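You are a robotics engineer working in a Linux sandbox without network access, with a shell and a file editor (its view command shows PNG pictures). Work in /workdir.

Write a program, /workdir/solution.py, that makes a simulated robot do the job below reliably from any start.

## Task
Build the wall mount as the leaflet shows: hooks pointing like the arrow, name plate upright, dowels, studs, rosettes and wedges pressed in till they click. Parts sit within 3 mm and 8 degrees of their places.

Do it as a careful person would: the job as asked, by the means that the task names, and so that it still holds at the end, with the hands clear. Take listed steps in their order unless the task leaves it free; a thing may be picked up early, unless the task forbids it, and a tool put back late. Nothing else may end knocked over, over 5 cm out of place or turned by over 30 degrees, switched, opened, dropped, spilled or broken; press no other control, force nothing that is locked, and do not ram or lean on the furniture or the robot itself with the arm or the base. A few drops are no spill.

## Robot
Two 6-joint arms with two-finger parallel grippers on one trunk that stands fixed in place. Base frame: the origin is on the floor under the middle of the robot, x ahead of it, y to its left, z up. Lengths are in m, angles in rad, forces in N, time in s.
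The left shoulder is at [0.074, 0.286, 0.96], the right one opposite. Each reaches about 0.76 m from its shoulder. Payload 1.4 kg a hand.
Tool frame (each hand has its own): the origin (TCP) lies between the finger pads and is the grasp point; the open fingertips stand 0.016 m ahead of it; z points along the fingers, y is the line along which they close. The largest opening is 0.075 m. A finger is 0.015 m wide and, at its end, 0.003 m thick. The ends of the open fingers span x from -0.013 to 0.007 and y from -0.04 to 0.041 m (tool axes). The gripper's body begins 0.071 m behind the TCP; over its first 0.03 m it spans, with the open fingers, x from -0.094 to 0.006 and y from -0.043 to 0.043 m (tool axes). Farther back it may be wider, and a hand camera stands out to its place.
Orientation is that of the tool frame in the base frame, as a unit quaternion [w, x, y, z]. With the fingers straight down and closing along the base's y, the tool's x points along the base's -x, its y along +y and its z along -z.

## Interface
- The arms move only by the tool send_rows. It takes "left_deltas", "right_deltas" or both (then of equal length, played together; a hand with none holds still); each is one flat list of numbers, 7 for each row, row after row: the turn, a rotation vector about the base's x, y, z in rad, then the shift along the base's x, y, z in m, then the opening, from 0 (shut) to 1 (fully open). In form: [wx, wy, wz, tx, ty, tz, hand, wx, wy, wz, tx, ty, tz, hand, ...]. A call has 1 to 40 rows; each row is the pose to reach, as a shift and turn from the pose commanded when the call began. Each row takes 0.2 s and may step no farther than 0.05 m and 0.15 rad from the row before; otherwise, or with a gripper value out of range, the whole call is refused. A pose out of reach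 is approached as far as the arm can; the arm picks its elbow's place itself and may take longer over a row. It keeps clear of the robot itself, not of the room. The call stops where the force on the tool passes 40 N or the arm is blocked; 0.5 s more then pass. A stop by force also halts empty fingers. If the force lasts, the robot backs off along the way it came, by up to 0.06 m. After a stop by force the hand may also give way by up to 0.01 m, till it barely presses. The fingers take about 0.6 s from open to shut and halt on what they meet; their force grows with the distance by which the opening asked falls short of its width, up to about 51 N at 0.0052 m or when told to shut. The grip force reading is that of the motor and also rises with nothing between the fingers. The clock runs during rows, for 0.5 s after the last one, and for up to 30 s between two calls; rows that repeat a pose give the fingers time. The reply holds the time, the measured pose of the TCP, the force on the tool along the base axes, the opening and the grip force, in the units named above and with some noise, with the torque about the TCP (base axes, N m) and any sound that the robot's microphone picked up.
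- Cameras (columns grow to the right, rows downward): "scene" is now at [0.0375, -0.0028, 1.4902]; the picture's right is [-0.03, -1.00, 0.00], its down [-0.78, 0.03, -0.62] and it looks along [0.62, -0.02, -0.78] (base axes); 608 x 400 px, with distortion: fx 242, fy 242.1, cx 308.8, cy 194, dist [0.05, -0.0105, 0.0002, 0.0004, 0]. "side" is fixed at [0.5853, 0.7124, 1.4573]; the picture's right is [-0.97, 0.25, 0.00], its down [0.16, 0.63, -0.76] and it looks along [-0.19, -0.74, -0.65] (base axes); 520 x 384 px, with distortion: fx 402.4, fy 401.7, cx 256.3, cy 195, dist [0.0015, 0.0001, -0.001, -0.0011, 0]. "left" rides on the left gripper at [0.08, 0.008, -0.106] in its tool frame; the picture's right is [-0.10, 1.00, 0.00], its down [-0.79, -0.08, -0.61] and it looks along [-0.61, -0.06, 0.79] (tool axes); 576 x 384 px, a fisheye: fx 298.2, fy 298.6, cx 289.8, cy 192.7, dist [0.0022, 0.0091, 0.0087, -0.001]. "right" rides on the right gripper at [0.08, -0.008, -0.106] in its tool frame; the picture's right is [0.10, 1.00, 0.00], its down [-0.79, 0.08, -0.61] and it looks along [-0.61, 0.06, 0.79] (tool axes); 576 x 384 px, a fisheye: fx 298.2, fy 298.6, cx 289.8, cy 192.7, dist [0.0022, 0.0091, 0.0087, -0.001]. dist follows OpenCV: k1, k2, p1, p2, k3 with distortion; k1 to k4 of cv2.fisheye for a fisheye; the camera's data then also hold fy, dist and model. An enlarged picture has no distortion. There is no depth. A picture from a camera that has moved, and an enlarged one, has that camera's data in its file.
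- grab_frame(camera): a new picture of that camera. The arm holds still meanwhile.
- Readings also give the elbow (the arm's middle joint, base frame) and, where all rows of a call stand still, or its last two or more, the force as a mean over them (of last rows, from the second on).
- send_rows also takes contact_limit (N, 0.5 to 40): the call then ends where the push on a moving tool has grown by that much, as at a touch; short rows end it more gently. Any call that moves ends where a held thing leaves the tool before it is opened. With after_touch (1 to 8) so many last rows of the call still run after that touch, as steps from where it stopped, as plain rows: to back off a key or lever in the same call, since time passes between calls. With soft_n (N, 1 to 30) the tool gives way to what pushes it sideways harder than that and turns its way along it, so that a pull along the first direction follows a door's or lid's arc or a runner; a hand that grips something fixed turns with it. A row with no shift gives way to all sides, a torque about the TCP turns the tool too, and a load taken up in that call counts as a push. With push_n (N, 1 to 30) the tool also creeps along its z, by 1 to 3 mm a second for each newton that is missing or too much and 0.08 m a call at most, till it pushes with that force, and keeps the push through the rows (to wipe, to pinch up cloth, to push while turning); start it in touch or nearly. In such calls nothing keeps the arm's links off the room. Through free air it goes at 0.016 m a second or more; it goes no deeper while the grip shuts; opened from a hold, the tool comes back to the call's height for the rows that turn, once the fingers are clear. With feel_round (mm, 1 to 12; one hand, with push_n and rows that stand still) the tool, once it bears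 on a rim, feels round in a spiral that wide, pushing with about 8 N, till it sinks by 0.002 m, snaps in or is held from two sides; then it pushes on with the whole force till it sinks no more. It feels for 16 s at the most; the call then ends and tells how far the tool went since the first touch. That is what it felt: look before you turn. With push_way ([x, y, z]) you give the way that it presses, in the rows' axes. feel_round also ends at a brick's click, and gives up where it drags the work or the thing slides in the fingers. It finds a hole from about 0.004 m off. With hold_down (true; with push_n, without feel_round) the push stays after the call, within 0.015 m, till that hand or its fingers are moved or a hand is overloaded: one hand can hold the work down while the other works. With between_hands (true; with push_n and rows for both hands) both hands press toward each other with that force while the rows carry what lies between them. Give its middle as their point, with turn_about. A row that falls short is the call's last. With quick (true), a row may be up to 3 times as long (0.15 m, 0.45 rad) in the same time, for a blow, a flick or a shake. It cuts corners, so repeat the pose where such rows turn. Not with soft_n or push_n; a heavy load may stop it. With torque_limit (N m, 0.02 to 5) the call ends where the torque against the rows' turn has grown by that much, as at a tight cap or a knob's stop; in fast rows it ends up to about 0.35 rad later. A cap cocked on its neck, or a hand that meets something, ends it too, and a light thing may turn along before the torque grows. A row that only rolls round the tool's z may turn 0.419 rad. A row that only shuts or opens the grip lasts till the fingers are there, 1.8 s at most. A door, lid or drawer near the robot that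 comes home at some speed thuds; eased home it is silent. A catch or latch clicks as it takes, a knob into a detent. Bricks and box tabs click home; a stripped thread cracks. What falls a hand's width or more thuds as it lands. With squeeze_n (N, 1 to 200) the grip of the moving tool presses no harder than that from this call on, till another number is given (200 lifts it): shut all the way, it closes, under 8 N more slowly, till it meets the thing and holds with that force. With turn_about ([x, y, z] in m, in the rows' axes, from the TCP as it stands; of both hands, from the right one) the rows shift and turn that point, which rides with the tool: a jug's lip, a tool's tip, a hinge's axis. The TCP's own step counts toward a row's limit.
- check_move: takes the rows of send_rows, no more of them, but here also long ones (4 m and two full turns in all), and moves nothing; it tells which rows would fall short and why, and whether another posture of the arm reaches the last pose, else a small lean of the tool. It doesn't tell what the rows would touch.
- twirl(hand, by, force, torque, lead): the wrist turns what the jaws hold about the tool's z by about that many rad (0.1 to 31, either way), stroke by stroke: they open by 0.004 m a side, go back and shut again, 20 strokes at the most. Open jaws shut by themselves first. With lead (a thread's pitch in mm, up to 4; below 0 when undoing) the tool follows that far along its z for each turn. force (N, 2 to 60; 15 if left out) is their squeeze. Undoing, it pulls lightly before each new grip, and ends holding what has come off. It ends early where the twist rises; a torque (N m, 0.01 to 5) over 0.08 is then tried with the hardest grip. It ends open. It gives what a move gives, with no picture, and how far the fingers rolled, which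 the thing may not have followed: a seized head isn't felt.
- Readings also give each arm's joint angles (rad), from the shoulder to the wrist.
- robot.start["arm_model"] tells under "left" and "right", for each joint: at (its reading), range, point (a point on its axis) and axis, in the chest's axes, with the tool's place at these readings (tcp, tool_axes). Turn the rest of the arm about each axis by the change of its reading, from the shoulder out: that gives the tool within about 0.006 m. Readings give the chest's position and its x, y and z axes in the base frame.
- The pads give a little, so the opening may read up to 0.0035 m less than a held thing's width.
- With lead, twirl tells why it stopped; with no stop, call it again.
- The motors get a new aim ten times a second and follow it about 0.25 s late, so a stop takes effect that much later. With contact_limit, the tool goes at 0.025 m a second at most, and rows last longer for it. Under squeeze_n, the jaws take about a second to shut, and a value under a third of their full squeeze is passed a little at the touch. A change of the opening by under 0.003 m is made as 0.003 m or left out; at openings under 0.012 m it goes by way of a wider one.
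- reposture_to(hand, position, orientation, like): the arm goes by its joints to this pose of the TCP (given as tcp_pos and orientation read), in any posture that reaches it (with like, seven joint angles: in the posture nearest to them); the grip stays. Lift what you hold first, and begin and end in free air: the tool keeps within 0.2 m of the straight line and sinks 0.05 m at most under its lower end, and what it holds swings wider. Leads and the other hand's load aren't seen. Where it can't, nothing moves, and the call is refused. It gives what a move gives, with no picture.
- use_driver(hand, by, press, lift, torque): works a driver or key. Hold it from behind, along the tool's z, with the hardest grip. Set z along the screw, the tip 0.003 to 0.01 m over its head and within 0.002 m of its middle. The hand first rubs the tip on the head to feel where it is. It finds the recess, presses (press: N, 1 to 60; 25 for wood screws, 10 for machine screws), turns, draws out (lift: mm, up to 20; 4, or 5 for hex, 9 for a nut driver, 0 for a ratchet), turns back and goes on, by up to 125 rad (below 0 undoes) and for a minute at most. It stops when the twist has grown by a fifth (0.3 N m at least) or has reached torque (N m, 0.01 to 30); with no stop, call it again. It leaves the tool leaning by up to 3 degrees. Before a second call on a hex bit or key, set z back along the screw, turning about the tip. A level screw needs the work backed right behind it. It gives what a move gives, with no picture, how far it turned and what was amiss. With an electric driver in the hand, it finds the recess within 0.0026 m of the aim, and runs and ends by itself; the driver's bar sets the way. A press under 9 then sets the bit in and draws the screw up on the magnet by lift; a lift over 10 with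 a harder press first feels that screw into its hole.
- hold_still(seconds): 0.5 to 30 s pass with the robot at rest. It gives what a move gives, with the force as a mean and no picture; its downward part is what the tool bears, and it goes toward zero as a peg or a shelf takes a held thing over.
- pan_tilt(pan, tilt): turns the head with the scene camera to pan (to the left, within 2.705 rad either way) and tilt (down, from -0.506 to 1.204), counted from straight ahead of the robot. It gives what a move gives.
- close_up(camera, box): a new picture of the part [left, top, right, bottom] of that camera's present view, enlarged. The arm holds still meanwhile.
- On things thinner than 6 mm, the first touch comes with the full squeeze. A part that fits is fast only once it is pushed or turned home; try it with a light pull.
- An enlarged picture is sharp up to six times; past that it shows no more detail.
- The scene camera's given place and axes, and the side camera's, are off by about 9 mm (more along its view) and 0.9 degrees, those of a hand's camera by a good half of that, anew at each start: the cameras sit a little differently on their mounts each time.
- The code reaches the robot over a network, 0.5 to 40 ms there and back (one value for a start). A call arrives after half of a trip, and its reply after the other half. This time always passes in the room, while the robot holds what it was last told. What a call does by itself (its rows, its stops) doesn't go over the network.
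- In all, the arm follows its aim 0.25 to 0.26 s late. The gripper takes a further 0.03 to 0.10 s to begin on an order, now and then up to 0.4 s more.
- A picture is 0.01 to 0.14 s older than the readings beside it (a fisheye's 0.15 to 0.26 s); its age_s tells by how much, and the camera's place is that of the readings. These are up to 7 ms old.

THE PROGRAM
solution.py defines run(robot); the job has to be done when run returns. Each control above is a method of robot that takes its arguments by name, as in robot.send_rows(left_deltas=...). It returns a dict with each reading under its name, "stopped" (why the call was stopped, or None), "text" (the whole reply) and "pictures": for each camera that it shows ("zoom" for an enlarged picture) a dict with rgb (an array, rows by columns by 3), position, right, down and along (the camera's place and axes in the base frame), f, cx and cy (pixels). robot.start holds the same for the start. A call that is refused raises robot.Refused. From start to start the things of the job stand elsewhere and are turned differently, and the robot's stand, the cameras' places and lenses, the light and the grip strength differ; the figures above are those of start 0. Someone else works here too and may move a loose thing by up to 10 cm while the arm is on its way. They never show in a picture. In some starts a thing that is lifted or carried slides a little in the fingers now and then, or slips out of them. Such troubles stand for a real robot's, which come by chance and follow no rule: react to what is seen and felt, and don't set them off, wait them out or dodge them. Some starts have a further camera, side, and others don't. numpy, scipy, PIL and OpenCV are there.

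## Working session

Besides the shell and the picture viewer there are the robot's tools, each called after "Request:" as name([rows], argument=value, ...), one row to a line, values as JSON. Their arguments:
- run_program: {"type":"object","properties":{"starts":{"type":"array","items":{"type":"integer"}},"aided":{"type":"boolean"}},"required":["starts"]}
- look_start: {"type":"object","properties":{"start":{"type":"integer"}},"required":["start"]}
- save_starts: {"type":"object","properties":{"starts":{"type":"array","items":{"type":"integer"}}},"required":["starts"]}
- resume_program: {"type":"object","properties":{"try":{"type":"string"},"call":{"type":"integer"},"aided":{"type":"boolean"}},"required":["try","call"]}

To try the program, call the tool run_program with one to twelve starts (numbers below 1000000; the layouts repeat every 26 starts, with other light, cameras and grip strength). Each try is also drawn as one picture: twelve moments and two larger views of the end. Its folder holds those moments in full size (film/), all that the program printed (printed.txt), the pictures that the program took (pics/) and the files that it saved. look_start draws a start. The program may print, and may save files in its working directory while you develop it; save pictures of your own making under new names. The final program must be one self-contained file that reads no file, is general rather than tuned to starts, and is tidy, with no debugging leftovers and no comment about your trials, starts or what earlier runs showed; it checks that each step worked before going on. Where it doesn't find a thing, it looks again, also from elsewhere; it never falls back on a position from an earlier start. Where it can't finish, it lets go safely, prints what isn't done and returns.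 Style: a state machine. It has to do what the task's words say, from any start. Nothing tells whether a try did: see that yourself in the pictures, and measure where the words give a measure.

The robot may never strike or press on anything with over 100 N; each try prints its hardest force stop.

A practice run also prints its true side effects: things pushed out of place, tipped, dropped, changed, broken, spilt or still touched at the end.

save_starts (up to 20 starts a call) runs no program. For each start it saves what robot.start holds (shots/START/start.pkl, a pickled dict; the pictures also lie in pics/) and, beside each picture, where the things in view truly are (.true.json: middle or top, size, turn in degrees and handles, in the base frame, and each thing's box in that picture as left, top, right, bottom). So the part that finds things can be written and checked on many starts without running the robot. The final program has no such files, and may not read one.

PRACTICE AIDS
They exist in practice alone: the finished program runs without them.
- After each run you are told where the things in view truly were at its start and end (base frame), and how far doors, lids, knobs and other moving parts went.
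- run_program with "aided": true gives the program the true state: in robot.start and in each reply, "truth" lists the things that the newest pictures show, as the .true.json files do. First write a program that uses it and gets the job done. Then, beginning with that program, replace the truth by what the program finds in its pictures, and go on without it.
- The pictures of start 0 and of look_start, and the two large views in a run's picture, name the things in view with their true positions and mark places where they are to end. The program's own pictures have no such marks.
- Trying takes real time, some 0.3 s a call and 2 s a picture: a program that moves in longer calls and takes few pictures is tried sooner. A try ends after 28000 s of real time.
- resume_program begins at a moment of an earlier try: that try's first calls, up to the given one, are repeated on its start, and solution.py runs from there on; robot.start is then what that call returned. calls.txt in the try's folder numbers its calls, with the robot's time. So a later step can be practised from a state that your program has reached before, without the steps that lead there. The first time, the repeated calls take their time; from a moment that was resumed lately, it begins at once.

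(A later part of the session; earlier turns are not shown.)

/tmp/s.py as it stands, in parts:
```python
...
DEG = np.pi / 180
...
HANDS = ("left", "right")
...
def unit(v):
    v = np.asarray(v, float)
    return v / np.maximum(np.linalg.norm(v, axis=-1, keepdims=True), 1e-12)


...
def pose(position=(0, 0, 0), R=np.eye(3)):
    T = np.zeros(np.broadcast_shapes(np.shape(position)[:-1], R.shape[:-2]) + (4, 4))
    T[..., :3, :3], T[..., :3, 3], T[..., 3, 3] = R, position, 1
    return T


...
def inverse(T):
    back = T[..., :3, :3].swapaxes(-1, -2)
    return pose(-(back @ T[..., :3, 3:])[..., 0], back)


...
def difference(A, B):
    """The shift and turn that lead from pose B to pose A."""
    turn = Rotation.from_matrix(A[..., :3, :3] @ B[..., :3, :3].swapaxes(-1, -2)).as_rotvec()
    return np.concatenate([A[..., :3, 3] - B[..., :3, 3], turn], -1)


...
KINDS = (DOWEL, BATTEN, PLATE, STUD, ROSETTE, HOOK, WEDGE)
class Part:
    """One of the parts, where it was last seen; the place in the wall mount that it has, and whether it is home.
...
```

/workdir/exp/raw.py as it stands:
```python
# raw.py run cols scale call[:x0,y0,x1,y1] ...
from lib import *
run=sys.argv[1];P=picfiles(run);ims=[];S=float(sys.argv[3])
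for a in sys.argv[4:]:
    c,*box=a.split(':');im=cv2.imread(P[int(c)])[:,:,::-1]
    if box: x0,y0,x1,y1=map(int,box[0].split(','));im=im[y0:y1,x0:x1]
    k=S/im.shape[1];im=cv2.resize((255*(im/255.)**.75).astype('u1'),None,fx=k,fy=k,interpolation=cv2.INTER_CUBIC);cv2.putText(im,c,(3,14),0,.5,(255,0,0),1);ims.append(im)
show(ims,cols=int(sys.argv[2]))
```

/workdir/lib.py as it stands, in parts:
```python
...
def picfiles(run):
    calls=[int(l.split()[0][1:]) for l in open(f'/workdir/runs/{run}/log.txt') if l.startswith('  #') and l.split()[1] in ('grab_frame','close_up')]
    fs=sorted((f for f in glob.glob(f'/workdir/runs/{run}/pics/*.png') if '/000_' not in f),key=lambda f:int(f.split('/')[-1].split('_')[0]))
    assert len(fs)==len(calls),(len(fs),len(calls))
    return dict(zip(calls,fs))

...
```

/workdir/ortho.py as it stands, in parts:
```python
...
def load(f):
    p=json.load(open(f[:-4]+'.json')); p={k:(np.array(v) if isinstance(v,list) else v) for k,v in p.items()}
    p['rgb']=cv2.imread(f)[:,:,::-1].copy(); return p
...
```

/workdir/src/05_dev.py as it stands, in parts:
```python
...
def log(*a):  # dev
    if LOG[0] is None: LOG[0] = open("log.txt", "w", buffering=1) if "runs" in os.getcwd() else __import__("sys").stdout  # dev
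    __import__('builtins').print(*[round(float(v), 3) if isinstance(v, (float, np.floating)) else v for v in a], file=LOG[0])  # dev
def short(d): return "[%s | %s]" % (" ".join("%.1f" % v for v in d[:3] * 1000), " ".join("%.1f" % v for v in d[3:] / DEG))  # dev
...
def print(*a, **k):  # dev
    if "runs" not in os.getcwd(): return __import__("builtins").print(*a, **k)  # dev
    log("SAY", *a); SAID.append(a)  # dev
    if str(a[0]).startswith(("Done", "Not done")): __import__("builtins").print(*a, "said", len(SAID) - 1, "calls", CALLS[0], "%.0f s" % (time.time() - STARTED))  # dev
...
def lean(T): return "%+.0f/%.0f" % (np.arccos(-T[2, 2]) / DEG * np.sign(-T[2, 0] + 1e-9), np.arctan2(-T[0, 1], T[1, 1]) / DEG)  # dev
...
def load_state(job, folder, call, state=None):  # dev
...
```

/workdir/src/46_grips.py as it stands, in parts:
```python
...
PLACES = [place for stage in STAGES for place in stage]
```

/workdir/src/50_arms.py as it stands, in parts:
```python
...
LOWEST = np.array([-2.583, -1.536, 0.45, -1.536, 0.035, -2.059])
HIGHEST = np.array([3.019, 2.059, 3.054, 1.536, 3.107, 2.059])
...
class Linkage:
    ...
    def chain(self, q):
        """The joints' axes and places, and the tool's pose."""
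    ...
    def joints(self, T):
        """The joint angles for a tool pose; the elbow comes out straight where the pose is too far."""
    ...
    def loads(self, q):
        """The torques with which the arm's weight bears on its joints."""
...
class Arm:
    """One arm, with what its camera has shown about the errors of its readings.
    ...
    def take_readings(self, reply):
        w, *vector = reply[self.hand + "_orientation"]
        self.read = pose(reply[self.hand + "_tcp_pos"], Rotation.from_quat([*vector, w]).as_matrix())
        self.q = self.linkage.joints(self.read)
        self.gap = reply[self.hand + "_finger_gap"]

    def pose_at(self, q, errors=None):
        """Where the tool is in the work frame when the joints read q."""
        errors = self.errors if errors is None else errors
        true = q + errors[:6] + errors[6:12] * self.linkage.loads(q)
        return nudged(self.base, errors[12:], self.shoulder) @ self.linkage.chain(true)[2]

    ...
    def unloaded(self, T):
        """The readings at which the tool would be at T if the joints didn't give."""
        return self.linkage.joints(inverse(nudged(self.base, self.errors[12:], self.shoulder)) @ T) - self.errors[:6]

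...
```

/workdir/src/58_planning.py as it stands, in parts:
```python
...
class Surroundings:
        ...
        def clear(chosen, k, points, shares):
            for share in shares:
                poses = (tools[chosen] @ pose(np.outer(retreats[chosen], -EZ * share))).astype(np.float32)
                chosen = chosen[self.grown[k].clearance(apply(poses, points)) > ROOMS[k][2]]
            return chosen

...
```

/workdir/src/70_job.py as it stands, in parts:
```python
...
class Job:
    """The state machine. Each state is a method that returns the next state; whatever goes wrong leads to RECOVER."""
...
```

View /workdir/runs/019_start62/film/05_616s.png

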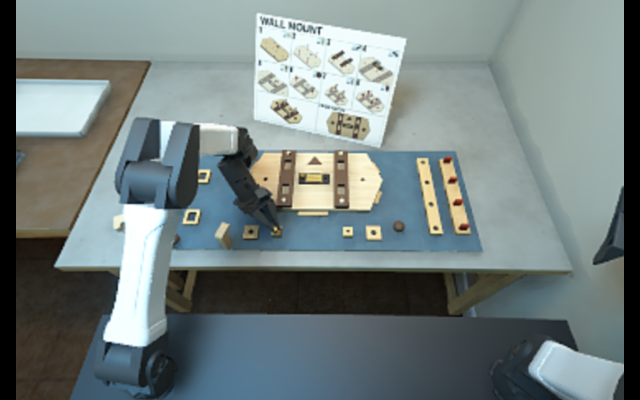

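```bash
cd /workdir; cat exp/entries.py; cat > exp/stretch.py <<'E'
from lib import *
import glob,sys,pickle
def states(folder):
    job=Job(SimpleNamespace(start={}))
    made={}
    class Loader(pickle.Unpickler):
        def persistent_load(self,p):
            if p[0]=='part':
                part=made.setdefault(p[1],Part(KINDS[p[2]],p[3])); part.pose=p[3]; part.place=None if p[4] is None else PLACES[p[4]]; part.home=p[5]; return part
            return {'kind':KINDS,'place':PLACES,'arm':job.rig.arms}[p[0]][p[1]]
    with open(folder+'/states.pkl','rb') as f:
        while True:
            made.clear()
            try: d=Loader(f).load()
            except EOFError: return
            for a,k in zip(job.rig.arms,d['arms']): a.__dict__.update(k)
            yield d
if __name__=='__main__':
  rows=[]
  for folder in sorted(glob.glob('/workdir/runs/01[89]_start*')):
    for d in states(folder):
        if d['state']=='GRASP':
            tr=d['transfer']; arm=tr[0]
            for nm,st in (('src',tr[4]),('tgt',tr[5])):
                q=arm.unloaded(st[1]); m=np.minimum(q-LOWEST,HIGHEST-q)
                rows.append((q[2],m.min(),m.argmin(),folder[-11:],tr[1].kind.name,nm,arm.hand,lean(st[1]),(st[0][:3,3]*1000).round(),st[3] is not None))
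  rows.sort(key=lambda r:r[0])
  print(len(rows))
  for r in rows[:45]: print('%.2f %.2f'%r[:2],*r[2:])
  print('---')
  for r in sorted([r for r in rows if r[2]!=2],key=lambda r:r[1])[:15]: print('%.2f %.2f'%r[:2],*r[2:])
E
./py exp/stretch.py
```

```text
from lib import *
import re
rows=[]
for run in sorted(r.split('/')[-1] for a in sys.argv[1].split(',') for r in glob.glob('runs/%s_*'%a)):
    last=None;s=None;L=open(f'runs/{run}/log.txt').read().split('\n')
    for i,l in enumerate(L):
        if l.startswith('=='): s,kind=l.split()[1:3]
        if l.startswith('plan '): hand=l.split()[1];le=re.findall(r"\('([^']*)'",l)[1]
        if l.startswith('  #') and 'contact_limit' in l: stopped='stopped' in l
        m=re.match(r'held.* at \[([^\]]*)\]',l)
        if m:
            p=np.array(m[1].split(),float)
            if s=='ALIGN': last=p
            if s=='ENTER':
                P=min((q for q in PLACES if q.kind.name==kind),key=lambda q:np.linalg.norm(q.pose[:2,3]/MM-p[:2])) if kind in [q.kind.name for q in PLACES] else None
                c=P.pose[:3,3]/MM
                if np.linalg.norm(c[:2]-p[:2])<12: rows.append((run[2:3]+run[9:],kind,hand[0],le,c[:2],last[:2]-c[:2],last[2]-c[2]-P.travel/MM,p[:2]-c[:2],p[2]-P.last_rim/MM,L[i+1]=='BLOCKED',stopped,'hidden' in l))
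for r in rows:
    if r[9] or len(sys.argv)>2 and r[1] in sys.argv[2]: print(*r[:4],r[4].round(),'from',r[5].round(1),round(r[6],1),'to',r[7].round(1),round(r[8],1),'BLOCKED'*r[9],'stop'*r[10],'hidden'*r[11])
for k in KINDS:
    R=[r for r in rows if r[1]==k.name];ok=[r for r in R if not r[9]]
    if ok: print(k.name,len(R),'blocked',len(R)-len(ok),'from',np.mean([r[5] for r in ok],0).round(2),np.std([r[5] for r in ok],0).round(2),'in',np.mean([r[7] for r in ok],0).round(2),np.std([r[7] for r in ok],0).round(2))
614
0.57 0.12 2 018_start60 wedge tgt right +60/-0 [-54.  75.  19.] True
0.60 0.15 2 019_start57 plate tgt left +50/-90 [ 0.  0. 19.] True
0.62 0.17 2 018_start66 wedge tgt right +40/-0 [28. 75. 28.] True
0.65 0.20 2 018_start60 plate tgt left +45/-90 [ 0.  0. 19.] True
0.66 0.21 2 018_start52 stud tgt left -30/-150 [ 0. 31.  9.] True
0.67 0.14 5 019_start59 hook tgt left -40/90 [44. 75. 19.] True
0.68 0.23 2 018_start97 hook tgt left -40/90 [44. 75. 19.] True
0.68 0.23 2 018_start60 stud tgt left -35/90 [ 0. 31.  9.] True
0.68 0.23 2 018_start61 plate tgt left +50/-90 [ 0.  0. 19.] True
0.68 0.23 2 019_start57 stud tgt left +25/-30 [  0. -31.   9.] True
0.68 0.20 5 019_start56 stud src left -25/60 [-144. -217.    0.] False
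0.68 0.23 2 019_start59 hook tgt left +45/-90 [-38. -75.  19.] True
0.69 0.24 2 019_start62 stud tgt left -25/75 [  0. -31.   9.] True
0.70 0.25 2 018_start97 wedge tgt right +40/-0 [28. 75. 28.] True
0.70 0.25 2 018_start54 hook tgt left -35/90 [44. 75. 19.] True
0.71 0.26 2 018_start60 dowel src left +50/-30 [-131. -337.    0.] False
0.71 0.26 2 019_start62 stud tgt left -30/75 [  0. -31.   9.] True
0.71 0.26 2 018_start61 plate tgt left +50/-90 [ 0.  0. 19.] True
0.71 0.26 2 018_start60 dowel tgt right +50/30 [ 79. -75.   6.] True
0.72 0.27 2 018_start52 dowel tgt left +35/-30 [79. 75.  6.] True
0.72 0.27 2 018_start61 rosette tgt left -10/-120 [  0. 135.   8.] True
0.72 0.27 2 018_start54 dowel src left +50/-60 [-171. -360.    0.] False
0.72 0.27 2 019_start59 hook tgt left +10/-0 [-38.  75.  19.] True
0.72 0.07 5 019_start55 hook tgt left -25/90 [44. 75. 19.] True
0.73 0.28 2 019_start53 batten src right +31/0 [ 100. -426.   -3.] False
0.73 0.28 2 018_start58 dowel tgt right +35/45 [79. 75.  6.] True
0.74 0.29 2 019_start62 dowel src left +50/-60 [-169. -365.    0.] False
0.74 0.29 2 019_start57 dowel tgt right +55/30 [ 79. -75.   6.] True
0.75 0.30 2 018_start58 rosette tgt left -10/60 [   0. -135.    8.] True
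0.75 0.30 2 019_start62 batten src left +25/-5 [ 90. 413.   0.] False
0.75 0.24 5 019_start55 stud tgt left -30/75 [ 0. 31.  9.] True
0.76 0.20 5 019_start53 dowel tgt right -15/-90 [ 79. -75.   6.] True
0.76 0.31 2 018_start52 dowel src right +35/-0 [ 128. -395.  -11.] False
0.76 0.31 2 018_start52 stud tgt right +0/-75 [  0. -31.   9.] True
0.77 0.31 3 019_start57 hook tgt left +25/-90 [-38.  75.  19.] True
0.77 0.27 5 019_start59 stud tgt left -30/-150 [ 0. 31.  9.] True
0.77 0.32 2 019_start59 hook tgt left +60/-0 [ 44. -75.  19.] True
0.77 0.32 2 018_start58 dowel tgt right -15/-75 [ 79. -75.   6.] True
0.78 0.33 2 018_start60 batten tgt right +35/-0 [  0. -75.  19.] True
0.78 0.33 2 018_start54 plate tgt left +20/-90 [ 0.  0. 19.] True
0.78 0.33 2 019_start59 dowel tgt right +30/-15 [ 79. -75.   6.] True
0.78 0.33 2 018_start60 stud tgt right +50/75 [  0. -31.  15.] True
0.79 0.34 2 018_start97 hook tgt left +30/-0 [-38. -75.  19.] True
0.79 0.34 2 019_start53 hook tgt left +35/-0 [ 44. -75.  19.] True
0.79 0.34 2 018_start54 hook tgt left +30/-30 [-130. -204.   10.] False
---
0.72 0.07 5 019_start55 hook tgt left -25/90 [44. 75. 19.] True
1.54 0.07 5 018_start66 plate tgt left -30/90 [ 0.  0. 19.] True
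1.02 0.10 5 018_start52 plate tgt right -10/-90 [ 0.  0. 19.] True
1.10 0.14 5 019_start56 plate tgt left -15/90 [ 0.  0. 19.] True
0.67 0.14 5 019_start59 hook tgt left -40/90 [44. 75. 19.] True
1.63 0.14 5 019_start59 hook src left +10/-115 [-59. 341.   0.] False
1.00 0.15 5 018_start97 stud tgt right -15/-90 [  0. -31.   9.] True
2.44 0.17 5 019_start56 rosette tgt right -40/150 [-165. -225.   14.] False
1.06 0.17 5 019_start56 stud tgt left -25/-150 [  0. -31.   9.] True
1.09 0.18 5 018_start60 plate tgt left +0/120 [-24. 244.   0.] False
0.92 0.18 5 019_start59 plate tgt right -10/-90 [ 0.  0. 19.] True
0.68 0.20 5 019_start56 stud src left -25/60 [-144. -217.    0.] False
0.93 0.20 5 019_start56 hook src left +20/100 [ 23. 231.   0.] False
0.76 0.20 5 019_start53 dowel tgt right -15/-90 [ 79. -75.   6.] True
0.99 0.20 5 019_start53 hook tgt left -10/90 [44. 75. 19.] True
```

```bash
cd /workdir; sed -n 1020,1060p runs/019_start62/log.txt | cut -c1-220; ./py exp/entries.py 019 | cut -c1-200
```

```text
  #404 grab_frame left
look left False 301 0.854 [0.2 0.3 0.4 | 0.1 -0.0 -0.0]
miss [0.4 0.2 1.0 | -0.0 -0.2 -0.1]
  #405 t577 left 2  at [-57.3 229.7  37.9] F [-0.7, -1.1, 1.2] gap 12.5/58
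     lag [0.0 0.0 -2.5 | 0.3 -0.1 -0.2]
  #406 close_up left
== CARRY stud 1084 s, cpu 93, 460 MB
  #407 t585 left 37  at [ -0.3 -25.4  77.1] F [5.1, -1.7, -1.5] gap 12.5/58
     lag [1.1 -1.4 3.3 | -0.6 -0.4 0.4]
== ALIGN stud 1095 s, cpu 94, 460 MB
  #408 grab_frame left
look left False 422 0.867 [-3.8 1.7 -1.8 | 0.1 0.2 0.0]
  #409 close_up left
held [-0.2 -0.4 -0.2 | 0.9 -0.2 0.1] 0.957 0.985 still at [ -5.2 -26.9  37.1] axis [-0.2 -0.6]
miss [-5.1 3.4 6.1 | 0.6 -0.2 -0.1]
  #410 t589 left 11 {'contact_limit': 12} at [  3.8 -28.6  71.9] F [3.0, -0.1, 0.2] gap 12.5/58
     lag [1.1 0.2 -1.1 | 0.2 -0.2 -0.2]
  #411 grab_frame left
look left False 422 0.871 [-3.2 1.3 0.1 | -0.0 -0.0 0.1]
  #412 close_up left
held [0.0 -0.2 -0.0 | 0.4 -0.0 0.1] 0.956 0.985 still at [ -4.2 -29.4  32.2] axis [-0.1  0.3]
miss [-4.1 0.9 1.2 | -0.3 -0.1 0.4]
  #413 t591 left 11 {'contact_limit': 12} at [  6.9 -33.6  79. ] F [-19.5, 5.2, -4.6] gap 12.5/58 stopped in row 2 (left hand): the force on the tool changed by as much as was asked; the commanded pose now lies on the ro
     lag [0.8 4.1 -9.7 | 8.2 -2.8 -1.3]
  #414 t592 left 8 {'contact_limit': 12} at [ -0.9 -32.   71.2] F [2.8, 0.1, -0.1] gap 12.5/58 stopped in row 2 (left hand): the force on the tool passed its limit at 40 N (the readings are from after the stop); the comm
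     lag [8.4 2.7 -1.4 | 5.8 -4.3 -0.8]
SAY align: the hand or the stud met something on the way down
== RECOVER stud 1112 s, cpu 95, 460 MB
  #415 t592 left 2  at [ -0.7 -32.2  69.8] F [3.6, -0.2, -0.5] gap 12.5/59
     lag [-0.2 0.3 1.4 | 0.0 0.2 -0.1]
release at [-158.   90.    2.] -30/45 False
== CARRY stud 1113 s, cpu 95, 460 MB
  #416 t594 left 15  at [  0.7 -34.7  74.6] F [-1.2, -0.9, -0.4] gap 12.5/59 stopped in row 5 (left hand): the force on the tool passed its limit at 40 N (the readings are from after the stop); the commanded pose is now 
     lag [-156.8 128.1 -11.5 | 8.9 -7.0 -30.5]
SAY carry: the left hand did not get through: stopped in row 5 (left hand): the force on the tool passed its limit at 40 N (the readings are from after the stop); the commanded pose is now the measured one
== RECOVER stud 1117 s, cpu 95, 460 MB
  #417 t595 left 2  at [  1.8 -33.9  76.7] F [3.3, -0.8, -1.4] gap 12.5/58
     lag [-1.3 -0.8 -2.2 | -0.9 0.9 -0.0]
release at [-158.   90.    2.] -30/45 False
== CARRY stud 1118 s, cpu 95, 460 MB
  #418 t599 left 16  at [-149.8   92.3   75.6] F [0.4, 0.3, 1.4] gap 12.5/57
953 rosette l +35/-45 [   0. -135.] from [0.2 0.4] 4.8 to [-0.4 -0.3] -0.3 BLOCKED stop 
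953 rosette l +35/-45 [   0. -135.] from [0.8 0.5] 3.9 to [ 1.9 -0.7] 1.8 BLOCKED stop 
955 dowel r -10/-90 [ 79. -75.] from [0.2 0.1] 4.1 to [0.8 0.2] -1.5 BLOCKED  
957 dowel r +50/30 [-79.  75.] from [-0.6  0. ] 4.1 to [0.7 1.1] -1.0 BLOCKED stop 
957 rosette l +40/-15 [   0. -135.] from [-0.6  0.5] 2.0 to [ 0.  -0.7] -1.0 BLOCKED  
957 rosette l +40/-15 [   0. -135.] from [0.1 0.6] 5.1 to [ 0.4 -0.3] -0.8 BLOCKED  
959 rosette r +0/-90 [   0. -135.] from [0.8 0. ] 3.3 to [1.5 0.2] 0.8 BLOCKED  
962 dowel r +35/15 [ 79. -75.] from [0.6 0.4] 4.8 to [0.4 0.1] -1.4 BLOCKED  
962 dowel r +35/15 [ 79. -75.] from [0.4 0.7] 7.9 to [0.8 0.3] -0.7 BLOCKED stop 
962 dowel r +35/15 [ 79. -75.] from [0.3 0.3] 4.5 to [0.7 0.3] -0.8 BLOCKED stop 
962 dowel r +25/45 [-79.  75.] from [ 0.1 -0.8] 3.5 to [ 0.  -0.8] 1.5 BLOCKED stop 
962 dowel r +25/45 [-79.  75.] from [ 0.4 -0.6] 3.2 to [-0.5 -0.9] -0.2 BLOCKED stop 
962 stud l +0/75 [ 0. 31.] from [-0.4  0.1] 2.3 to [ 1.8 -0.2] 11.1 BLOCKED stop 
dowel 31 blocked 7 from [-0.21 -0.18] [0.5 0.5] in [ 0.18 -0.  ] [0.26 0.34]
batten 12 blocked 0 from [-0.24 -0.13] [0.53 0.54] in [0.4  0.15] [0.51 0.41]
stud 13 blocked 1 from [-0.2   0.04] [0.57 0.41] in [-0.04  0.14] [0.27 0.19]
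rosette 17 blocked 5 from [-0.34 -0.24] [0.45 0.56] in [-0.26  0.07] [0.43 0.51]
hook 25 blocked 0 from [-1.31  0.1 ] [0.71 0.83] in [-1.1 -0. ] [0.61 0.72]
wedge 23 blocked 0 from [-0.69 -0.33] [0.58 0.68] in [-0.49 -0.4 ] [0.55 0.66]
```

```bash
cd /workdir; cat > exp/c62.py <<'E'
from lib import *
job=Job(SimpleNamespace(start={})); load_state(job,'/workdir/runs/019_start62',504,'RECOVER')
arm=job.arm
print(arm.errors[:6]/DEG, arm.errors[6:12]/DEG, arm.errors[12:])
for q,T in arm.sightings[-34:]:
    T=arm.base@T
    print(q.round(3), (T[:3,3]*1000).round(1), lean(T), short(difference(T,arm.pose_at(q))), arm.linkage.loads(q).round(2))
E
./py exp/c62.py; python3 - <<'E'
import pickle
s=pickle.load(open('/workdir/shots/0/start.pkl','rb'))
for j in s['arm_model']['left']['joints'] if isinstance(s['arm_model']['left'],dict) and 'joints' in s['arm_model']['left'] else [s['arm_model']['left']]: print(j)
E
```

```text
{'at': [0.78348, 0.32585, 0.0, 1.47742, 1.335, 1.57324, 0.78069], 'range': [[-2.58309, 3.01942], [-1.53589, 2.05949], [0.0, 0.0], [0.03491, 3.05433], [-1.53589, 1.53589], [0.03491, 3.10669], [-2.05949, 2.05949]], 'point': [[0.06, 0.3, -0.0409], [0.0742, 0.2859, 0.0], [0.0742, 0.2859, 0.0], [0.134, 0.2262, 0.2501], [0.3128, 0.0482, 0.252], [0.3409, 0.0202, 0.1782], [0.3131, 0.048, 0.1427]], 'axis': [[0.0, 0.0, -1.0], [0.7057, 0.7085, 0.0], [0.0, 0.0, 0.0], [0.7057, 0.7085, 0.0], [0.7057, 0.7085, 0.0], [0.7085, -0.7057, 0.0033], [-0.004, 0.0006, 1.0]], 'slides': [False, False, False, False, False, False, False], 'tcp': [0.2696, 0.0481, 0.0116], 'tool_axes': [[-1.0, 0.0027, -0.004], [0.0027, 1.0, -0.0006], [0.004, -0.0006, -1.0]]}Traceback (most recent call last):
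  File "/workdir/exp/c62.py", line 2, in <module>
    job=Job(SimpleNamespace(start={})); load_state(job,'/workdir/runs/019_start62',504,'RECOVER')
                                        ~~~~~~~~~~^^^^^^^^^^^^^^^^^^^^^^^^^^^^^^^^^^^^^^^^^^^^^^^
  File "/workdir/src/05_dev.py", line 72, in load_state
    made.clear(); d = Loader(f).load()  # dev
                      ~~~~~~~~~~~~~~^^
EOFError: Ran out of input
```

```bash
cd /workdir; sed -i 's/,504,/,503,/' exp/c62.py; ./py exp/c62.py
```

```text
[ 0.6495 -0.4096 -1.3047  4.3138  0.2781 -0.6635] [0.     0.0578 0.0959 0.3608 0.867  0.    ] [ 0.0216 -0.0138 -0.0186  0.0043 -0.0066 -0.001 ]
[0.351 1.143 0.695 1.256 1.558 1.674] [-2.  32.6 66.7] +1/75 [-1.6 -0.1 -0.7 | 0.2 0.1 -0.1] [ 0.   12.9   5.25  0.06  0.01  0.  ]
[0.345 1.155 0.673 1.263 1.555 1.661] [ 0.6 34.2 67.2] -1/75 [-1.9 -0.4 -0.6 | 0.2 -0.0 -0.0] [ 0.   12.95  5.25  0.06  0.01  0.  ]
[0.344 1.151 0.669 1.265 1.547 1.663] [ 2.3 34.9 70.1] -1/75 [-0.7 1.5 -0.6 | 0.1 -0.0 0.1] [ 0.   12.94  5.26  0.07  0.01  0.  ]
[0.35  1.135 0.714 1.24  1.56  1.676] [-1.1 33.  66.1] +1/75 [-1.4 -0.4 -0.6 | 0.2 -0.0 -0.1] [ 0.   12.87  5.25  0.07  0.01  0.  ]
[0.345 1.131 0.718 1.232 1.561 1.665] [ 0.9 35.1 67. ] +0/75 [-1.5 -0.5 -0.7 | 0.2 0.0 -0.1] [ 0.   12.87  5.26  0.08  0.   -0.  ]
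[0.346 1.124 0.728 1.232 1.555 1.667] [-0.5 34.  68.9] -0/75 [-1.3 -0.5 -0.3 | 0.2 -0.1 -0.1] [ 0.   12.84  5.26  0.07  0.01 -0.  ]
[ 0.359  0.822  1.333  1.124  2.044 -1.152] [-55.3 215.5 104.9] -29/-90 [1.5 -1.8 -0.5 | -0.2 -0.1 0.0] [ 0.   10.88  4.72 -0.16 -0.21 -0.  ]
[ 0.36   0.905  1.393  0.992  2.051 -1.151] [-57.1 217.7  57.2] -30/-90 [0.9 -1.0 0.3 | -0.2 -0.1 -0.0] [ 0.   11.02  4.41 -0.18 -0.21 -0.  ]
[ 0.339  0.931  1.427  0.923  2.052 -1.17 ] [-57.4 225.7  38.4] -30/-90 [0.4 -2.3 0.4 | -0.2 -0.0 -0.2] [ 0.   11.01  4.27 -0.17 -0.21 -0.  ]
[ 0.337  0.934  1.428  0.925  2.064 -1.171] [-57.4 228.3  38.4] -31/-90 [0.5 -2.2 0.2 | -0.2 -0.1 -0.0] [ 0.   11.01  4.25 -0.17 -0.21 -0.  ]
[ 0.337  0.929  1.437  0.91   2.062 -1.175] [-56.4 227.9  38.2] -30/-90 [0.6 -1.9 0.6 | -0.1 -0.1 -0.1] [ 0.   10.98  4.25 -0.16 -0.21  0.  ]
[0.31  1.256 0.608 1.201 1.038 1.629] [ -4.2 -23.7  75.3] -30/75 [-3.5 1.2 -1.5 | 0.1 0.2 0.0] [ 0.   13.27  5.27  0.09  0.23 -0.  ]
[0.31  1.316 0.515 1.234 1.022 1.635] [ -3.1 -25.6  70.3] -31/75 [-6.6 2.6 -1.4 | 0.1 0.2 0.1] [ 0.   13.42  5.28  0.09  0.24 -0.  ]
[0.184 0.798 1.515 1.084 1.149 0.907] [-144.8   90.9   77.5] -29/44 [4.6 -1.6 2.0 | -0.2 -0.9 -0.2] [ 0.   10.26  4.25 -0.31  0.18 -0.  ]
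[0.161 0.873 1.481 1.144 1.082 0.852] [-156.7   93.    67.6] -35/44 [-0.1 -1.0 -0.4 | -0.1 -0.1 -0.2] [ 0.   10.47  4.03 -0.42  0.2   0.  ]
[0.154 0.914 1.464 1.143 1.081 0.841] [-155.4   97.4   57.3] -36/45 [0.6 1.0 0.1 | -0.0 -0.2 0.1] [ 0.   10.59  3.94 -0.44  0.2   0.  ]
[0.164 0.927 1.438 1.162 1.082 0.841] [-154.4   93.8   57.7] -36/44 [0.6 0.9 -0.2 | 0.0 -0.2 0.1] [ 0.   10.69  3.97 -0.45  0.2  -0.  ]
[0.143 0.941 1.437 1.146 1.086 0.835] [-151.9   99.2   50.7] -36/44 [-0.5 -0.8 -0.4 | 0.1 -0.1 -0.3] [ 0.   10.72  3.93 -0.45  0.2  -0.  ]
[ 0.676  1.103  0.698  1.247  1.73  -1.671] [-17.1 -19.8  95.1] -10/-135 [-0.2 -0.9 -0.3 | -0.1 0.2 -0.1] [ 0.   12.81  5.31  0.12 -0.07 -0.  ]
[ 0.442  1.078  0.645  1.204  1.249 -1.122] [ -1.2  16.  107.4] +20/-92 [-0.6 0.3 -0.2 | -0.1 0.0 0.1] [ 0.   12.84  5.43  0.26  0.14  0.  ]
[ 0.445  1.082  0.834  1.011  1.25  -1.117] [-0.2 15.5 57.9] +20/-91 [0.4 0.7 0.3 | -0.1 0.1 0.0] [ 0.   12.85  5.42  0.26  0.14 -0.  ]
[ 0.455  1.106  0.87   0.949  1.245 -1.101] [-2.3 10.4 37.1] +20/-91 [0.4 1.8 -0.0 | -0.1 0.1 0.3] [ 0.   12.9   5.38  0.26  0.14  0.  ]
[ 0.459  1.113  0.841  0.969  1.247 -1.101] [-0.8  8.  41.7] +20/-91 [0.6 1.8 0.3 | -0.2 0.0 0.4] [ 0.   12.95  5.41  0.27  0.14  0.  ]
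[ 0.459  1.115  0.843  0.96   1.246 -1.098] [ 0.1  7.4 40. ] +20/-91 [0.6 1.9 0.6 | -0.2 0.0 0.3] [ 0.   12.96  5.41  0.27  0.14  0.  ]
[ 0.452  1.106  0.805  1.013  1.245 -1.086] [-0.9  8.8 53.4] +20/-90 [-0.3 -0.5 -0.0 | -0.1 0.1 -0.1] [ 0.   12.95  5.43  0.26  0.14  0.  ]
[ 0.456  1.104  0.854  0.958  1.253 -1.087] [-0.4  8.  42.9] +20/-91 [0.1 0.0 0.4 | -0.2 0.1 -0.0] [ 0.   12.92  5.41  0.28  0.14  0.  ]
[ 0.443  1.084  0.843  0.999  1.253 -1.106] [-0.3 15.2 54.5] +20/-91 [-0.3 -0.6 -0.4 | -0.1 0.2 -0.0] [ 0.   12.85  5.42  0.26  0.14 -0.  ]
[ 0.785  0.633  1.607  1.064  1.926 -0.996] [-160.9   78.9  107.4] -24/-105 [1.3 -0.4 -0.4 | -0.1 -0.0 -0.0] [ 0.    9.49  4.52 -0.2  -0.16  0.  ]
[ 0.787  0.717  1.683  0.906  1.926 -0.994] [-162.7   80.5   58.6] -24/-105 [1.0 0.4 -0.3 | -0.1 -0.1 0.0] [ 0.    9.64  4.12 -0.2  -0.16  0.  ]
[ 0.772  0.745  1.721  0.834  1.927 -1.009] [-161.9   86.9   39.8] -24/-105 [0.3 -0.0 -0.0 | -0.1 -0.0 -0.1] [ 0.    9.62  3.92 -0.19 -0.16  0.  ]
[ 0.768  0.749  1.712  0.836  1.927 -1.015] [-159.6   86.7   39.8] -24/-105 [0.2 -0.2 -0.1 | -0.1 -0.1 -0.1] [ 0.    9.67  3.94 -0.19 -0.16  0.  ]
[0.331 1.25  0.576 1.226 1.123 1.655] [ -3.2 -24.1  77.2] -25/75 [-3.5 1.8 -1.2 | 0.2 0.1 0.0] [ 0.   13.28  5.3   0.11  0.2   0.  ]
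[0.336 1.326 0.459 1.27  1.122 1.662] [ -4.4 -27.2  67.8] -25/75 [-8.2 2.6 -1.5 | 0.1 0.1 0.1] [ 0.   13.45  5.29  0.1   0.2  -0.  ]
[0.339 1.28  0.515 1.214 1.153 1.66 ] [  5.2 -25.8  74.8] -23/75 [-4.9 3.7 -0.7 | 0.1 0.1 0.2] [ 0.   13.41  5.35  0.16  0.18  0.  ]
```

```bash
cd /workdir; cat > exp/qcheck.py <<'E'
from lib import *
import pickle,glob
rows=[]
def scan(o):
    if isinstance(o,dict):
        for h in HANDS:
            if h+'_joint angles' in o and h+'_tcp_pos' in o:
                a=Arm(h); a.take_readings(o); rows.append((h,np.delete(o[h+'_joint angles'],2),a.q))
        for v in o.values():
            if isinstance(v,(dict,list,tuple)): scan(v)
    elif isinstance(o,(list,tuple)):
        for v in o:
            if isinstance(v,(dict,list,tuple)): scan(v)
for f in glob.glob('/workdir/runs/*/log.pkl')+glob.glob('/workdir/runs/*/kept*.pkl'):
    try:
        with open(f,'rb') as h:
            while True: scan(pickle.load(h))
    except EOFError: pass
    except Exception as e: print(f,e)
print(len(rows))
rows.sort(key=lambda r:r[1][2])
for r in rows[:10]+rows[10::len(rows)//15]: print(r[0],r[1].round(3),(r[2]-r[1]).round(3))
E
./py exp/qcheck.py; ls runs/*/*.pkl | grep -v "fits\|states" | head -20
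```

```text
380
right [ 0.726  0.949  0.51   1.26   1.237 -0.642] [ 0.001  0.001 -0.     0.001  0.002  0.001]
right [ 0.728  0.949  0.51   1.258  1.243 -0.639] [ 0.    -0.     0.003 -0.002 -0.001 -0.   ]
left [0.778 0.85  0.871 1.288 1.655 0.534] [ 0.     0.003 -0.006  0.002  0.     0.001]
left [0.777 0.845 0.883 1.278 1.655 0.536] [-0.001  0.001 -0.001  0.    -0.    -0.001]
left [0.101 0.901 0.911 1.395 1.487 0.916] [ 0.001  0.    -0.001  0.001  0.001  0.001]
left [0.103 0.899 0.911 1.395 1.492 0.913] [-0.     0.003 -0.006  0.003 -0.    -0.002]
left [0.656 0.74  0.925 1.012 1.801 0.429] [ 0.001  0.001 -0.002  0.002  0.     0.001]
right [0.635 0.794 0.929 1.361 1.585 0.311] [ 0.001  0.001 -0.002  0.003  0.001 -0.001]
right [0.63  0.796 0.932 1.361 1.585 0.307] [ 0.002  0.001 -0.002  0.001  0.001  0.001]
left [0.654 0.733 0.946 1.    1.801 0.433] [-0.    -0.001  0.002 -0.002 -0.001  0.001]
right [-0.187  0.752  0.969  1.121  1.855  0.745] [ 0.001 -0.001  0.003 -0.002  0.001  0.001]
left [0.548 0.89  1.126 0.682 1.637 0.131] [-0.    -0.     0.001  0.     0.001 -0.001]
right [ 0.681  0.77   1.169  1.241  1.581 -0.307] [-0.001 -0.003  0.003 -0.003 -0.001 -0.001]
right [-0.052  0.607  1.428  0.862  1.098 -1.075] [-0.001  0.002 -0.003  0.003  0.    -0.003]
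right [ 0.363  0.703  1.457  0.527  1.559 -0.035] [ 0.001 -0.001  0.001 -0.002 -0.001  0.001]
right [ 0.363  0.712  1.478  0.501  1.56  -0.033] [-0.001  0.     0.     0.    -0.001 -0.001]
left [-0.773  0.065  1.6    1.477  1.58  -0.77 ] [ 0.    -0.001  0.001 -0.002  0.001  0.003]
left [-0.773  0.065  1.6    1.477  1.58  -0.77 ] [ 0.     0.     0.001 -0.001 -0.001  0.001]
right [-0.777  0.059  1.604  1.475  1.573 -0.777] [ 0.002  0.001  0.    -0.     0.001  0.002]
right [-0.777  0.061  1.604  1.477  1.573 -0.777] [ 0.002 -0.001  0.    -0.002  0.001  0.002]
left [-0.777  0.056  1.604  1.478  1.573 -0.78 ] [-0.001 -0.001 -0.     0.001 -0.001 -0.   ]
right [-0.777  0.059  1.604  1.475  1.574 -0.775] [ 0.001 -0.     0.001 -0.001  0.001 -0.001]
right [-0.77   0.063  1.609  1.466  1.58  -0.764] [ 0.     0.002 -0.     0.001 -0.002  0.   ]
right [-0.77   0.065  1.609  1.466  1.578 -0.764] [ 0.001 -0.     0.     0.    -0.     0.001]
left [ 0.274  0.384  1.738  1.007  1.566 -0.379] [ 0.001 -0.001  0.001 -0.001  0.     0.   ]
runs/005_start11/log.pkl
runs/006_start11/log.pkl
runs/006_start19/log.pkl
runs/008_start11/keep.pkl
runs/009_start11/keep.pkl
runs/011_start11/r.pkl
runs/011_start19/r.pkl
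runs/017_start28/servo.pkl
runs/017_start34/servo.pkl
```

```bash
cd /workdir; ./py exp/raw.py 019_start62 2 640 408 411 409 412; python3 - <<'E'
import json,glob
for c in (408,411,493,496):
    for f in glob.glob('/workdir/runs/019_start62/pics/%03d_*.json'%c): print(f, {k:v for k,v in json.load(open(f)).items() if k in('position','age_s','along')})
E
```

```text
/workdir/runs/019_start62/pics/408_left.json {'position': [0.5115, 0.0049, 0.9351], 'along': [0.2462, 0.5404, -0.8045], 'age_s': 0.176}
/workdir/runs/019_start62/pics/411_left.json {'position': [0.509, 0.0031, 0.9299], 'along': [0.2425, 0.5545, -0.796], 'age_s': 0.175}
/workdir/runs/019_start62/pics/493_zoom.json {'position': [0.5442, 0.1686, 0.8844], 'along': [-0.0459, -0.8587, -0.5104], 'age_s': 0.186}
```

View /workdir/v/a.png

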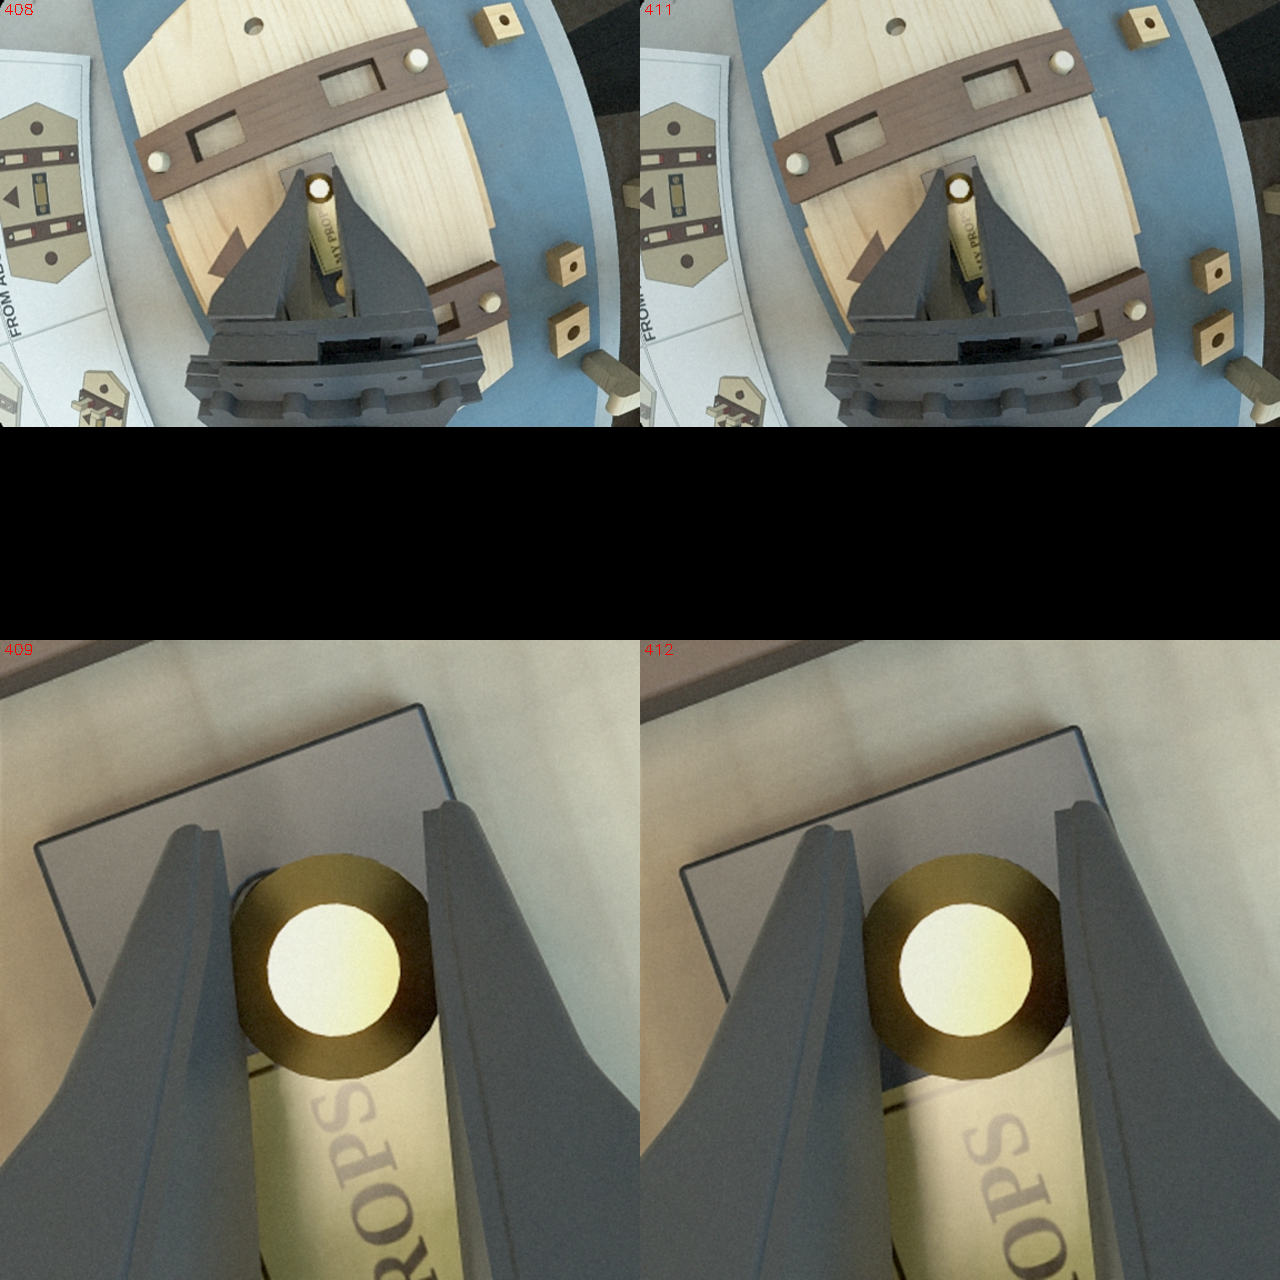

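```bash
cd /workdir; cat > exp/c62.py <<'E'
from lib import *
job=Job(SimpleNamespace(start={})); load_state(job,'/workdir/runs/019_start62',503,'RECOVER')
arm=job.arm
import json
for c,k in ((404,-24),(408,-23),(411,-22)):
    q,T=arm.sightings[k]
    j=json.load(open('/workdir/runs/019_start62/pics/%03d_left.json'%c))
    told=pose(j['position'],np.array([j['right'],j['down'],j['along']]).T)
    F=arm.linkage.chain(q)[2]
    print(c,q.round(3),(F[:3,3]*1000).round(1),((inverse(F)@told)[:3,3]*1000).round(1), short(difference(F,arm.linkage.chain(arm.linkage.joints(F))[2])))
    R=told@inverse(pose(np.array([0.08,0.008,-0.106]),(inverse(F)@told)[:3,:3])); print('   ',arm.linkage.joints(R).round(3), (R[:3,3]*1000).round(1))
E
./py exp/c62.py; cat runs/019_start62/pics/411_left.json
```

```text
{"position": [0.509, 0.0031, 0.9299], "right": [-0.9404, 0.3362, -0.0521], "down": [0.2388, 0.7612, 0.603], "along": [0.2425, 0.5545, -0.796], "f": 298.2, "cx": 289.8, "cy": 192.7, "fy": 298.6, "dist": [0.0022, 0.0091, 0.0087, -0.001], "model": "fisheye", "age_s": 0.175}Traceback (most recent call last):
  File "/workdir/exp/c62.py", line 7, in <module>
    j=json.load(open('/workdir/runs/019_start62/pics/%03d_left.json'%c))
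                ~~~~^^^^^^^^^^^^^^^^^^^^^^^^^^^^^^^^^^^^^^^^^^^^^^^^^^^
FileNotFoundError: [Errno 2] No such file or directory: '/workdir/runs/019_start62/pics/404_left.json'
```

```bash
cd /workdir; cat > exp/c62.py <<'E'
from lib import *
job=Job(SimpleNamespace(start={})); load_state(job,'/workdir/runs/019_start62',503,'RECOVER')
arm=job.arm
import json
P=picfiles('019_start62')
for c,k in ((404,-24),(408,-23),(411,-22),(492,-3),(496,-2)):
    q,T=arm.sightings[k]
    if c not in P: print('no',c); continue
    f=P[c]; j=json.load(open(f.replace('.png','.json')))
    told=pose(j['position'],np.array([j['right'],j['down'],j['along']]).T)
    F=arm.linkage.chain(q)[2]
    print(c,f[-14:],q.round(3),(F[:3,3]*1000).round(1),((inverse(F)@told)[:3,3]*1000).round(1), short(difference(F,arm.linkage.chain(arm.linkage.joints(F))[2])))
E
./py exp/c62.py
```

```text
404 s/442_left.png [ 0.337  0.929  1.437  0.91   2.062 -1.175] [477.2 274.8 787.8] [  79.5    7.9 -107.1] [0.0 -0.0 -0.0 | 0.0 -0.0 -0.0]
408 s/447_left.png [0.31  1.256 0.608 1.201 1.038 1.629] [537.3  18.8 834.1] [  80.     7.4 -106.8] [0.0 0.0 0.0 | 0.0 0.0 0.0]
411 s/450_left.png [0.31  1.316 0.515 1.234 1.022 1.635] [541.5  15.6 829.1] [  80.     7.5 -106.4] [0.0 0.0 0.0 | -0.0 0.0 -0.0]
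no 492
496 s/537_left.png [0.336 1.326 0.459 1.27  1.122 1.662] [542.5  13.3 826.9] [  80.     8.  -106.3] [0.0 -0.0 -0.0 | 0.0 0.0 -0.0]
```

```bash
cd /workdir; cat > exp/radial.py <<'E'
from lib import *
import glob
from stretch import states
for folder in sorted(glob.glob('/workdir/runs/01[4-9]_start*')):
    if not os.path.exists(folder+'/states.pkl'): continue
    try:
        for d in states(folder): last=d
    except Exception as e: continue
    for h,k in zip(HANDS,last['arms']):
        arm=Arm(h); arm.__dict__.update(k)
        if len(arm.errors)!=18: continue
        out=[]
        for q,T in arm.sightings:
            if q[2]<0.66:
                T=arm.base@T; d=difference(T,arm.pose_at(q)); r=unit((T[:3,3]-arm.shoulder)*(1,1,0))
                out.append((q[2],d[:3]@r*1000,q[1]))
        if out: print(folder[-11:],h,'e3 %.1f'%(arm.errors[2]/DEG),' '.join('%.2f:%.1f(%.2f)'%o for o in sorted(out)[:9]))
E
PYTHONPATH=/workdir:/workdir/exp python3 exp/radial.py
```

```text
Traceback (most recent call last):
  File "/workdir/exp/radial.py", line 1, in <module>
    from lib import *
  File "/workdir/lib.py", line 2, in <module>
    for _f in sorted(_g.glob('/workdir/src/*.py')): exec(compile(open(_f).read(),_f,'exec'))
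                                                    ~~~~^^^^^^^^^^^^^^^^^^^^^^^^^^^^^^^^^^^^
  File "/workdir/src/00_head.py", line 8, in <module>
    import cv2
ModuleNotFoundError: No module named 'cv2'
```

```bash
cd /workdir; cat py; sed -i 's/^from stretch/sys.path.insert(0,"\/workdir\/exp")\nfrom stretch/' exp/radial.py; ./py exp/radial.py
```

```text
#!/bin/bash
cd /workdir; OMP_NUM_THREADS=1 OPENBLAS_NUM_THREADS=1 PYTHONPATH=/workdir:/workdir/exp:$PYTHONPATH exec python3 "$@"
018_start52 left e3 0.0 0.54:0.0(1.31) 0.55:-0.0(1.30) 0.58:0.1(1.29) 0.62:-0.1(1.25) 0.66:-0.1(1.20)
018_start52 right e3 0.1 0.58:-0.9(1.04) 0.64:-1.0(1.15)
018_start54 left e3 0.0 0.56:-3.5(1.23) 0.62:-2.9(1.21)
018_start54 right e3 -0.2 0.63:-2.1(1.11)
018_start58 left e3 -0.4 0.61:-1.3(1.11) 0.65:-2.0(1.22) 0.66:-1.9(1.20)
018_start58 right e3 0.7 0.61:-0.2(1.25) 0.62:-0.1(1.22) 0.62:-0.7(1.23) 0.65:-0.3(1.22) 0.65:-0.3(1.22) 0.65:-0.2(1.22) 0.66:-0.1(1.22)
018_start60 left e3 0.4 0.59:-0.2(1.21) 0.59:-0.2(1.21) 0.63:-0.2(1.27) 0.63:0.2(1.08) 0.65:-0.4(1.12) 0.65:-0.1(1.28) 0.65:-0.2(1.13)
018_start60 right e3 -0.1 0.53:0.4(1.04) 0.60:0.1(1.02) 0.62:-0.4(1.30) 0.65:0.3(1.29) 0.66:0.5(1.26)
018_start61 left e3 0.1 0.65:-0.2(1.20)
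018_start61 right e3 -0.8 0.62:-3.8(1.13) 0.63:-0.2(0.97)
018_start66 right e3 0.3 0.55:-1.2(1.18)
018_start97 left e3 -0.5 0.62:-0.1(1.05) 0.62:-0.5(1.23) 0.65:-0.4(1.24) 0.65:-0.4(1.23)
019_start53 left e3 0.1 0.65:-0.9(1.10)
019_start55 left e3 -0.2 0.64:-0.2(1.15)
019_start56 left e3 0.0 0.53:-3.6(1.22) 0.61:-2.7(1.28) 0.62:-2.3(1.30)
019_start56 right e3 -0.2 0.63:-0.4(1.15)
019_start57 left e3 0.0 0.48:-0.3(1.27) 0.53:-0.6(1.22) 0.53:-0.0(1.23) 0.55:-0.0(1.23) 0.61:0.0(1.09) 0.63:0.1(1.17) 0.63:0.1(1.17) 0.66:-0.5(1.11) 0.66:-0.1(1.11)
019_start57 right e3 -0.1 0.52:-0.8(1.06) 0.58:-0.1(1.01)
019_start59 left e3 -0.7 0.53:-3.7(1.30) 0.54:-3.7(1.29) 0.54:-3.5(1.29) 0.57:-0.9(1.18) 0.58:-1.1(1.16) 0.58:-1.1(1.18) 0.59:-0.9(1.18) 0.60:-0.8(1.17) 0.61:-0.9(1.17)
019_start59 right e3 -0.1 0.65:0.2(1.16) 0.66:0.1(1.20)
019_start62 left e3 -0.4 0.46:-9.7(1.33) 0.52:-8.2(1.32) 0.52:-7.4(1.28) 0.58:-5.1(1.25) 0.58:-3.0(1.11) 0.61:-4.7(1.26) 0.65:-2.0(1.08)
```

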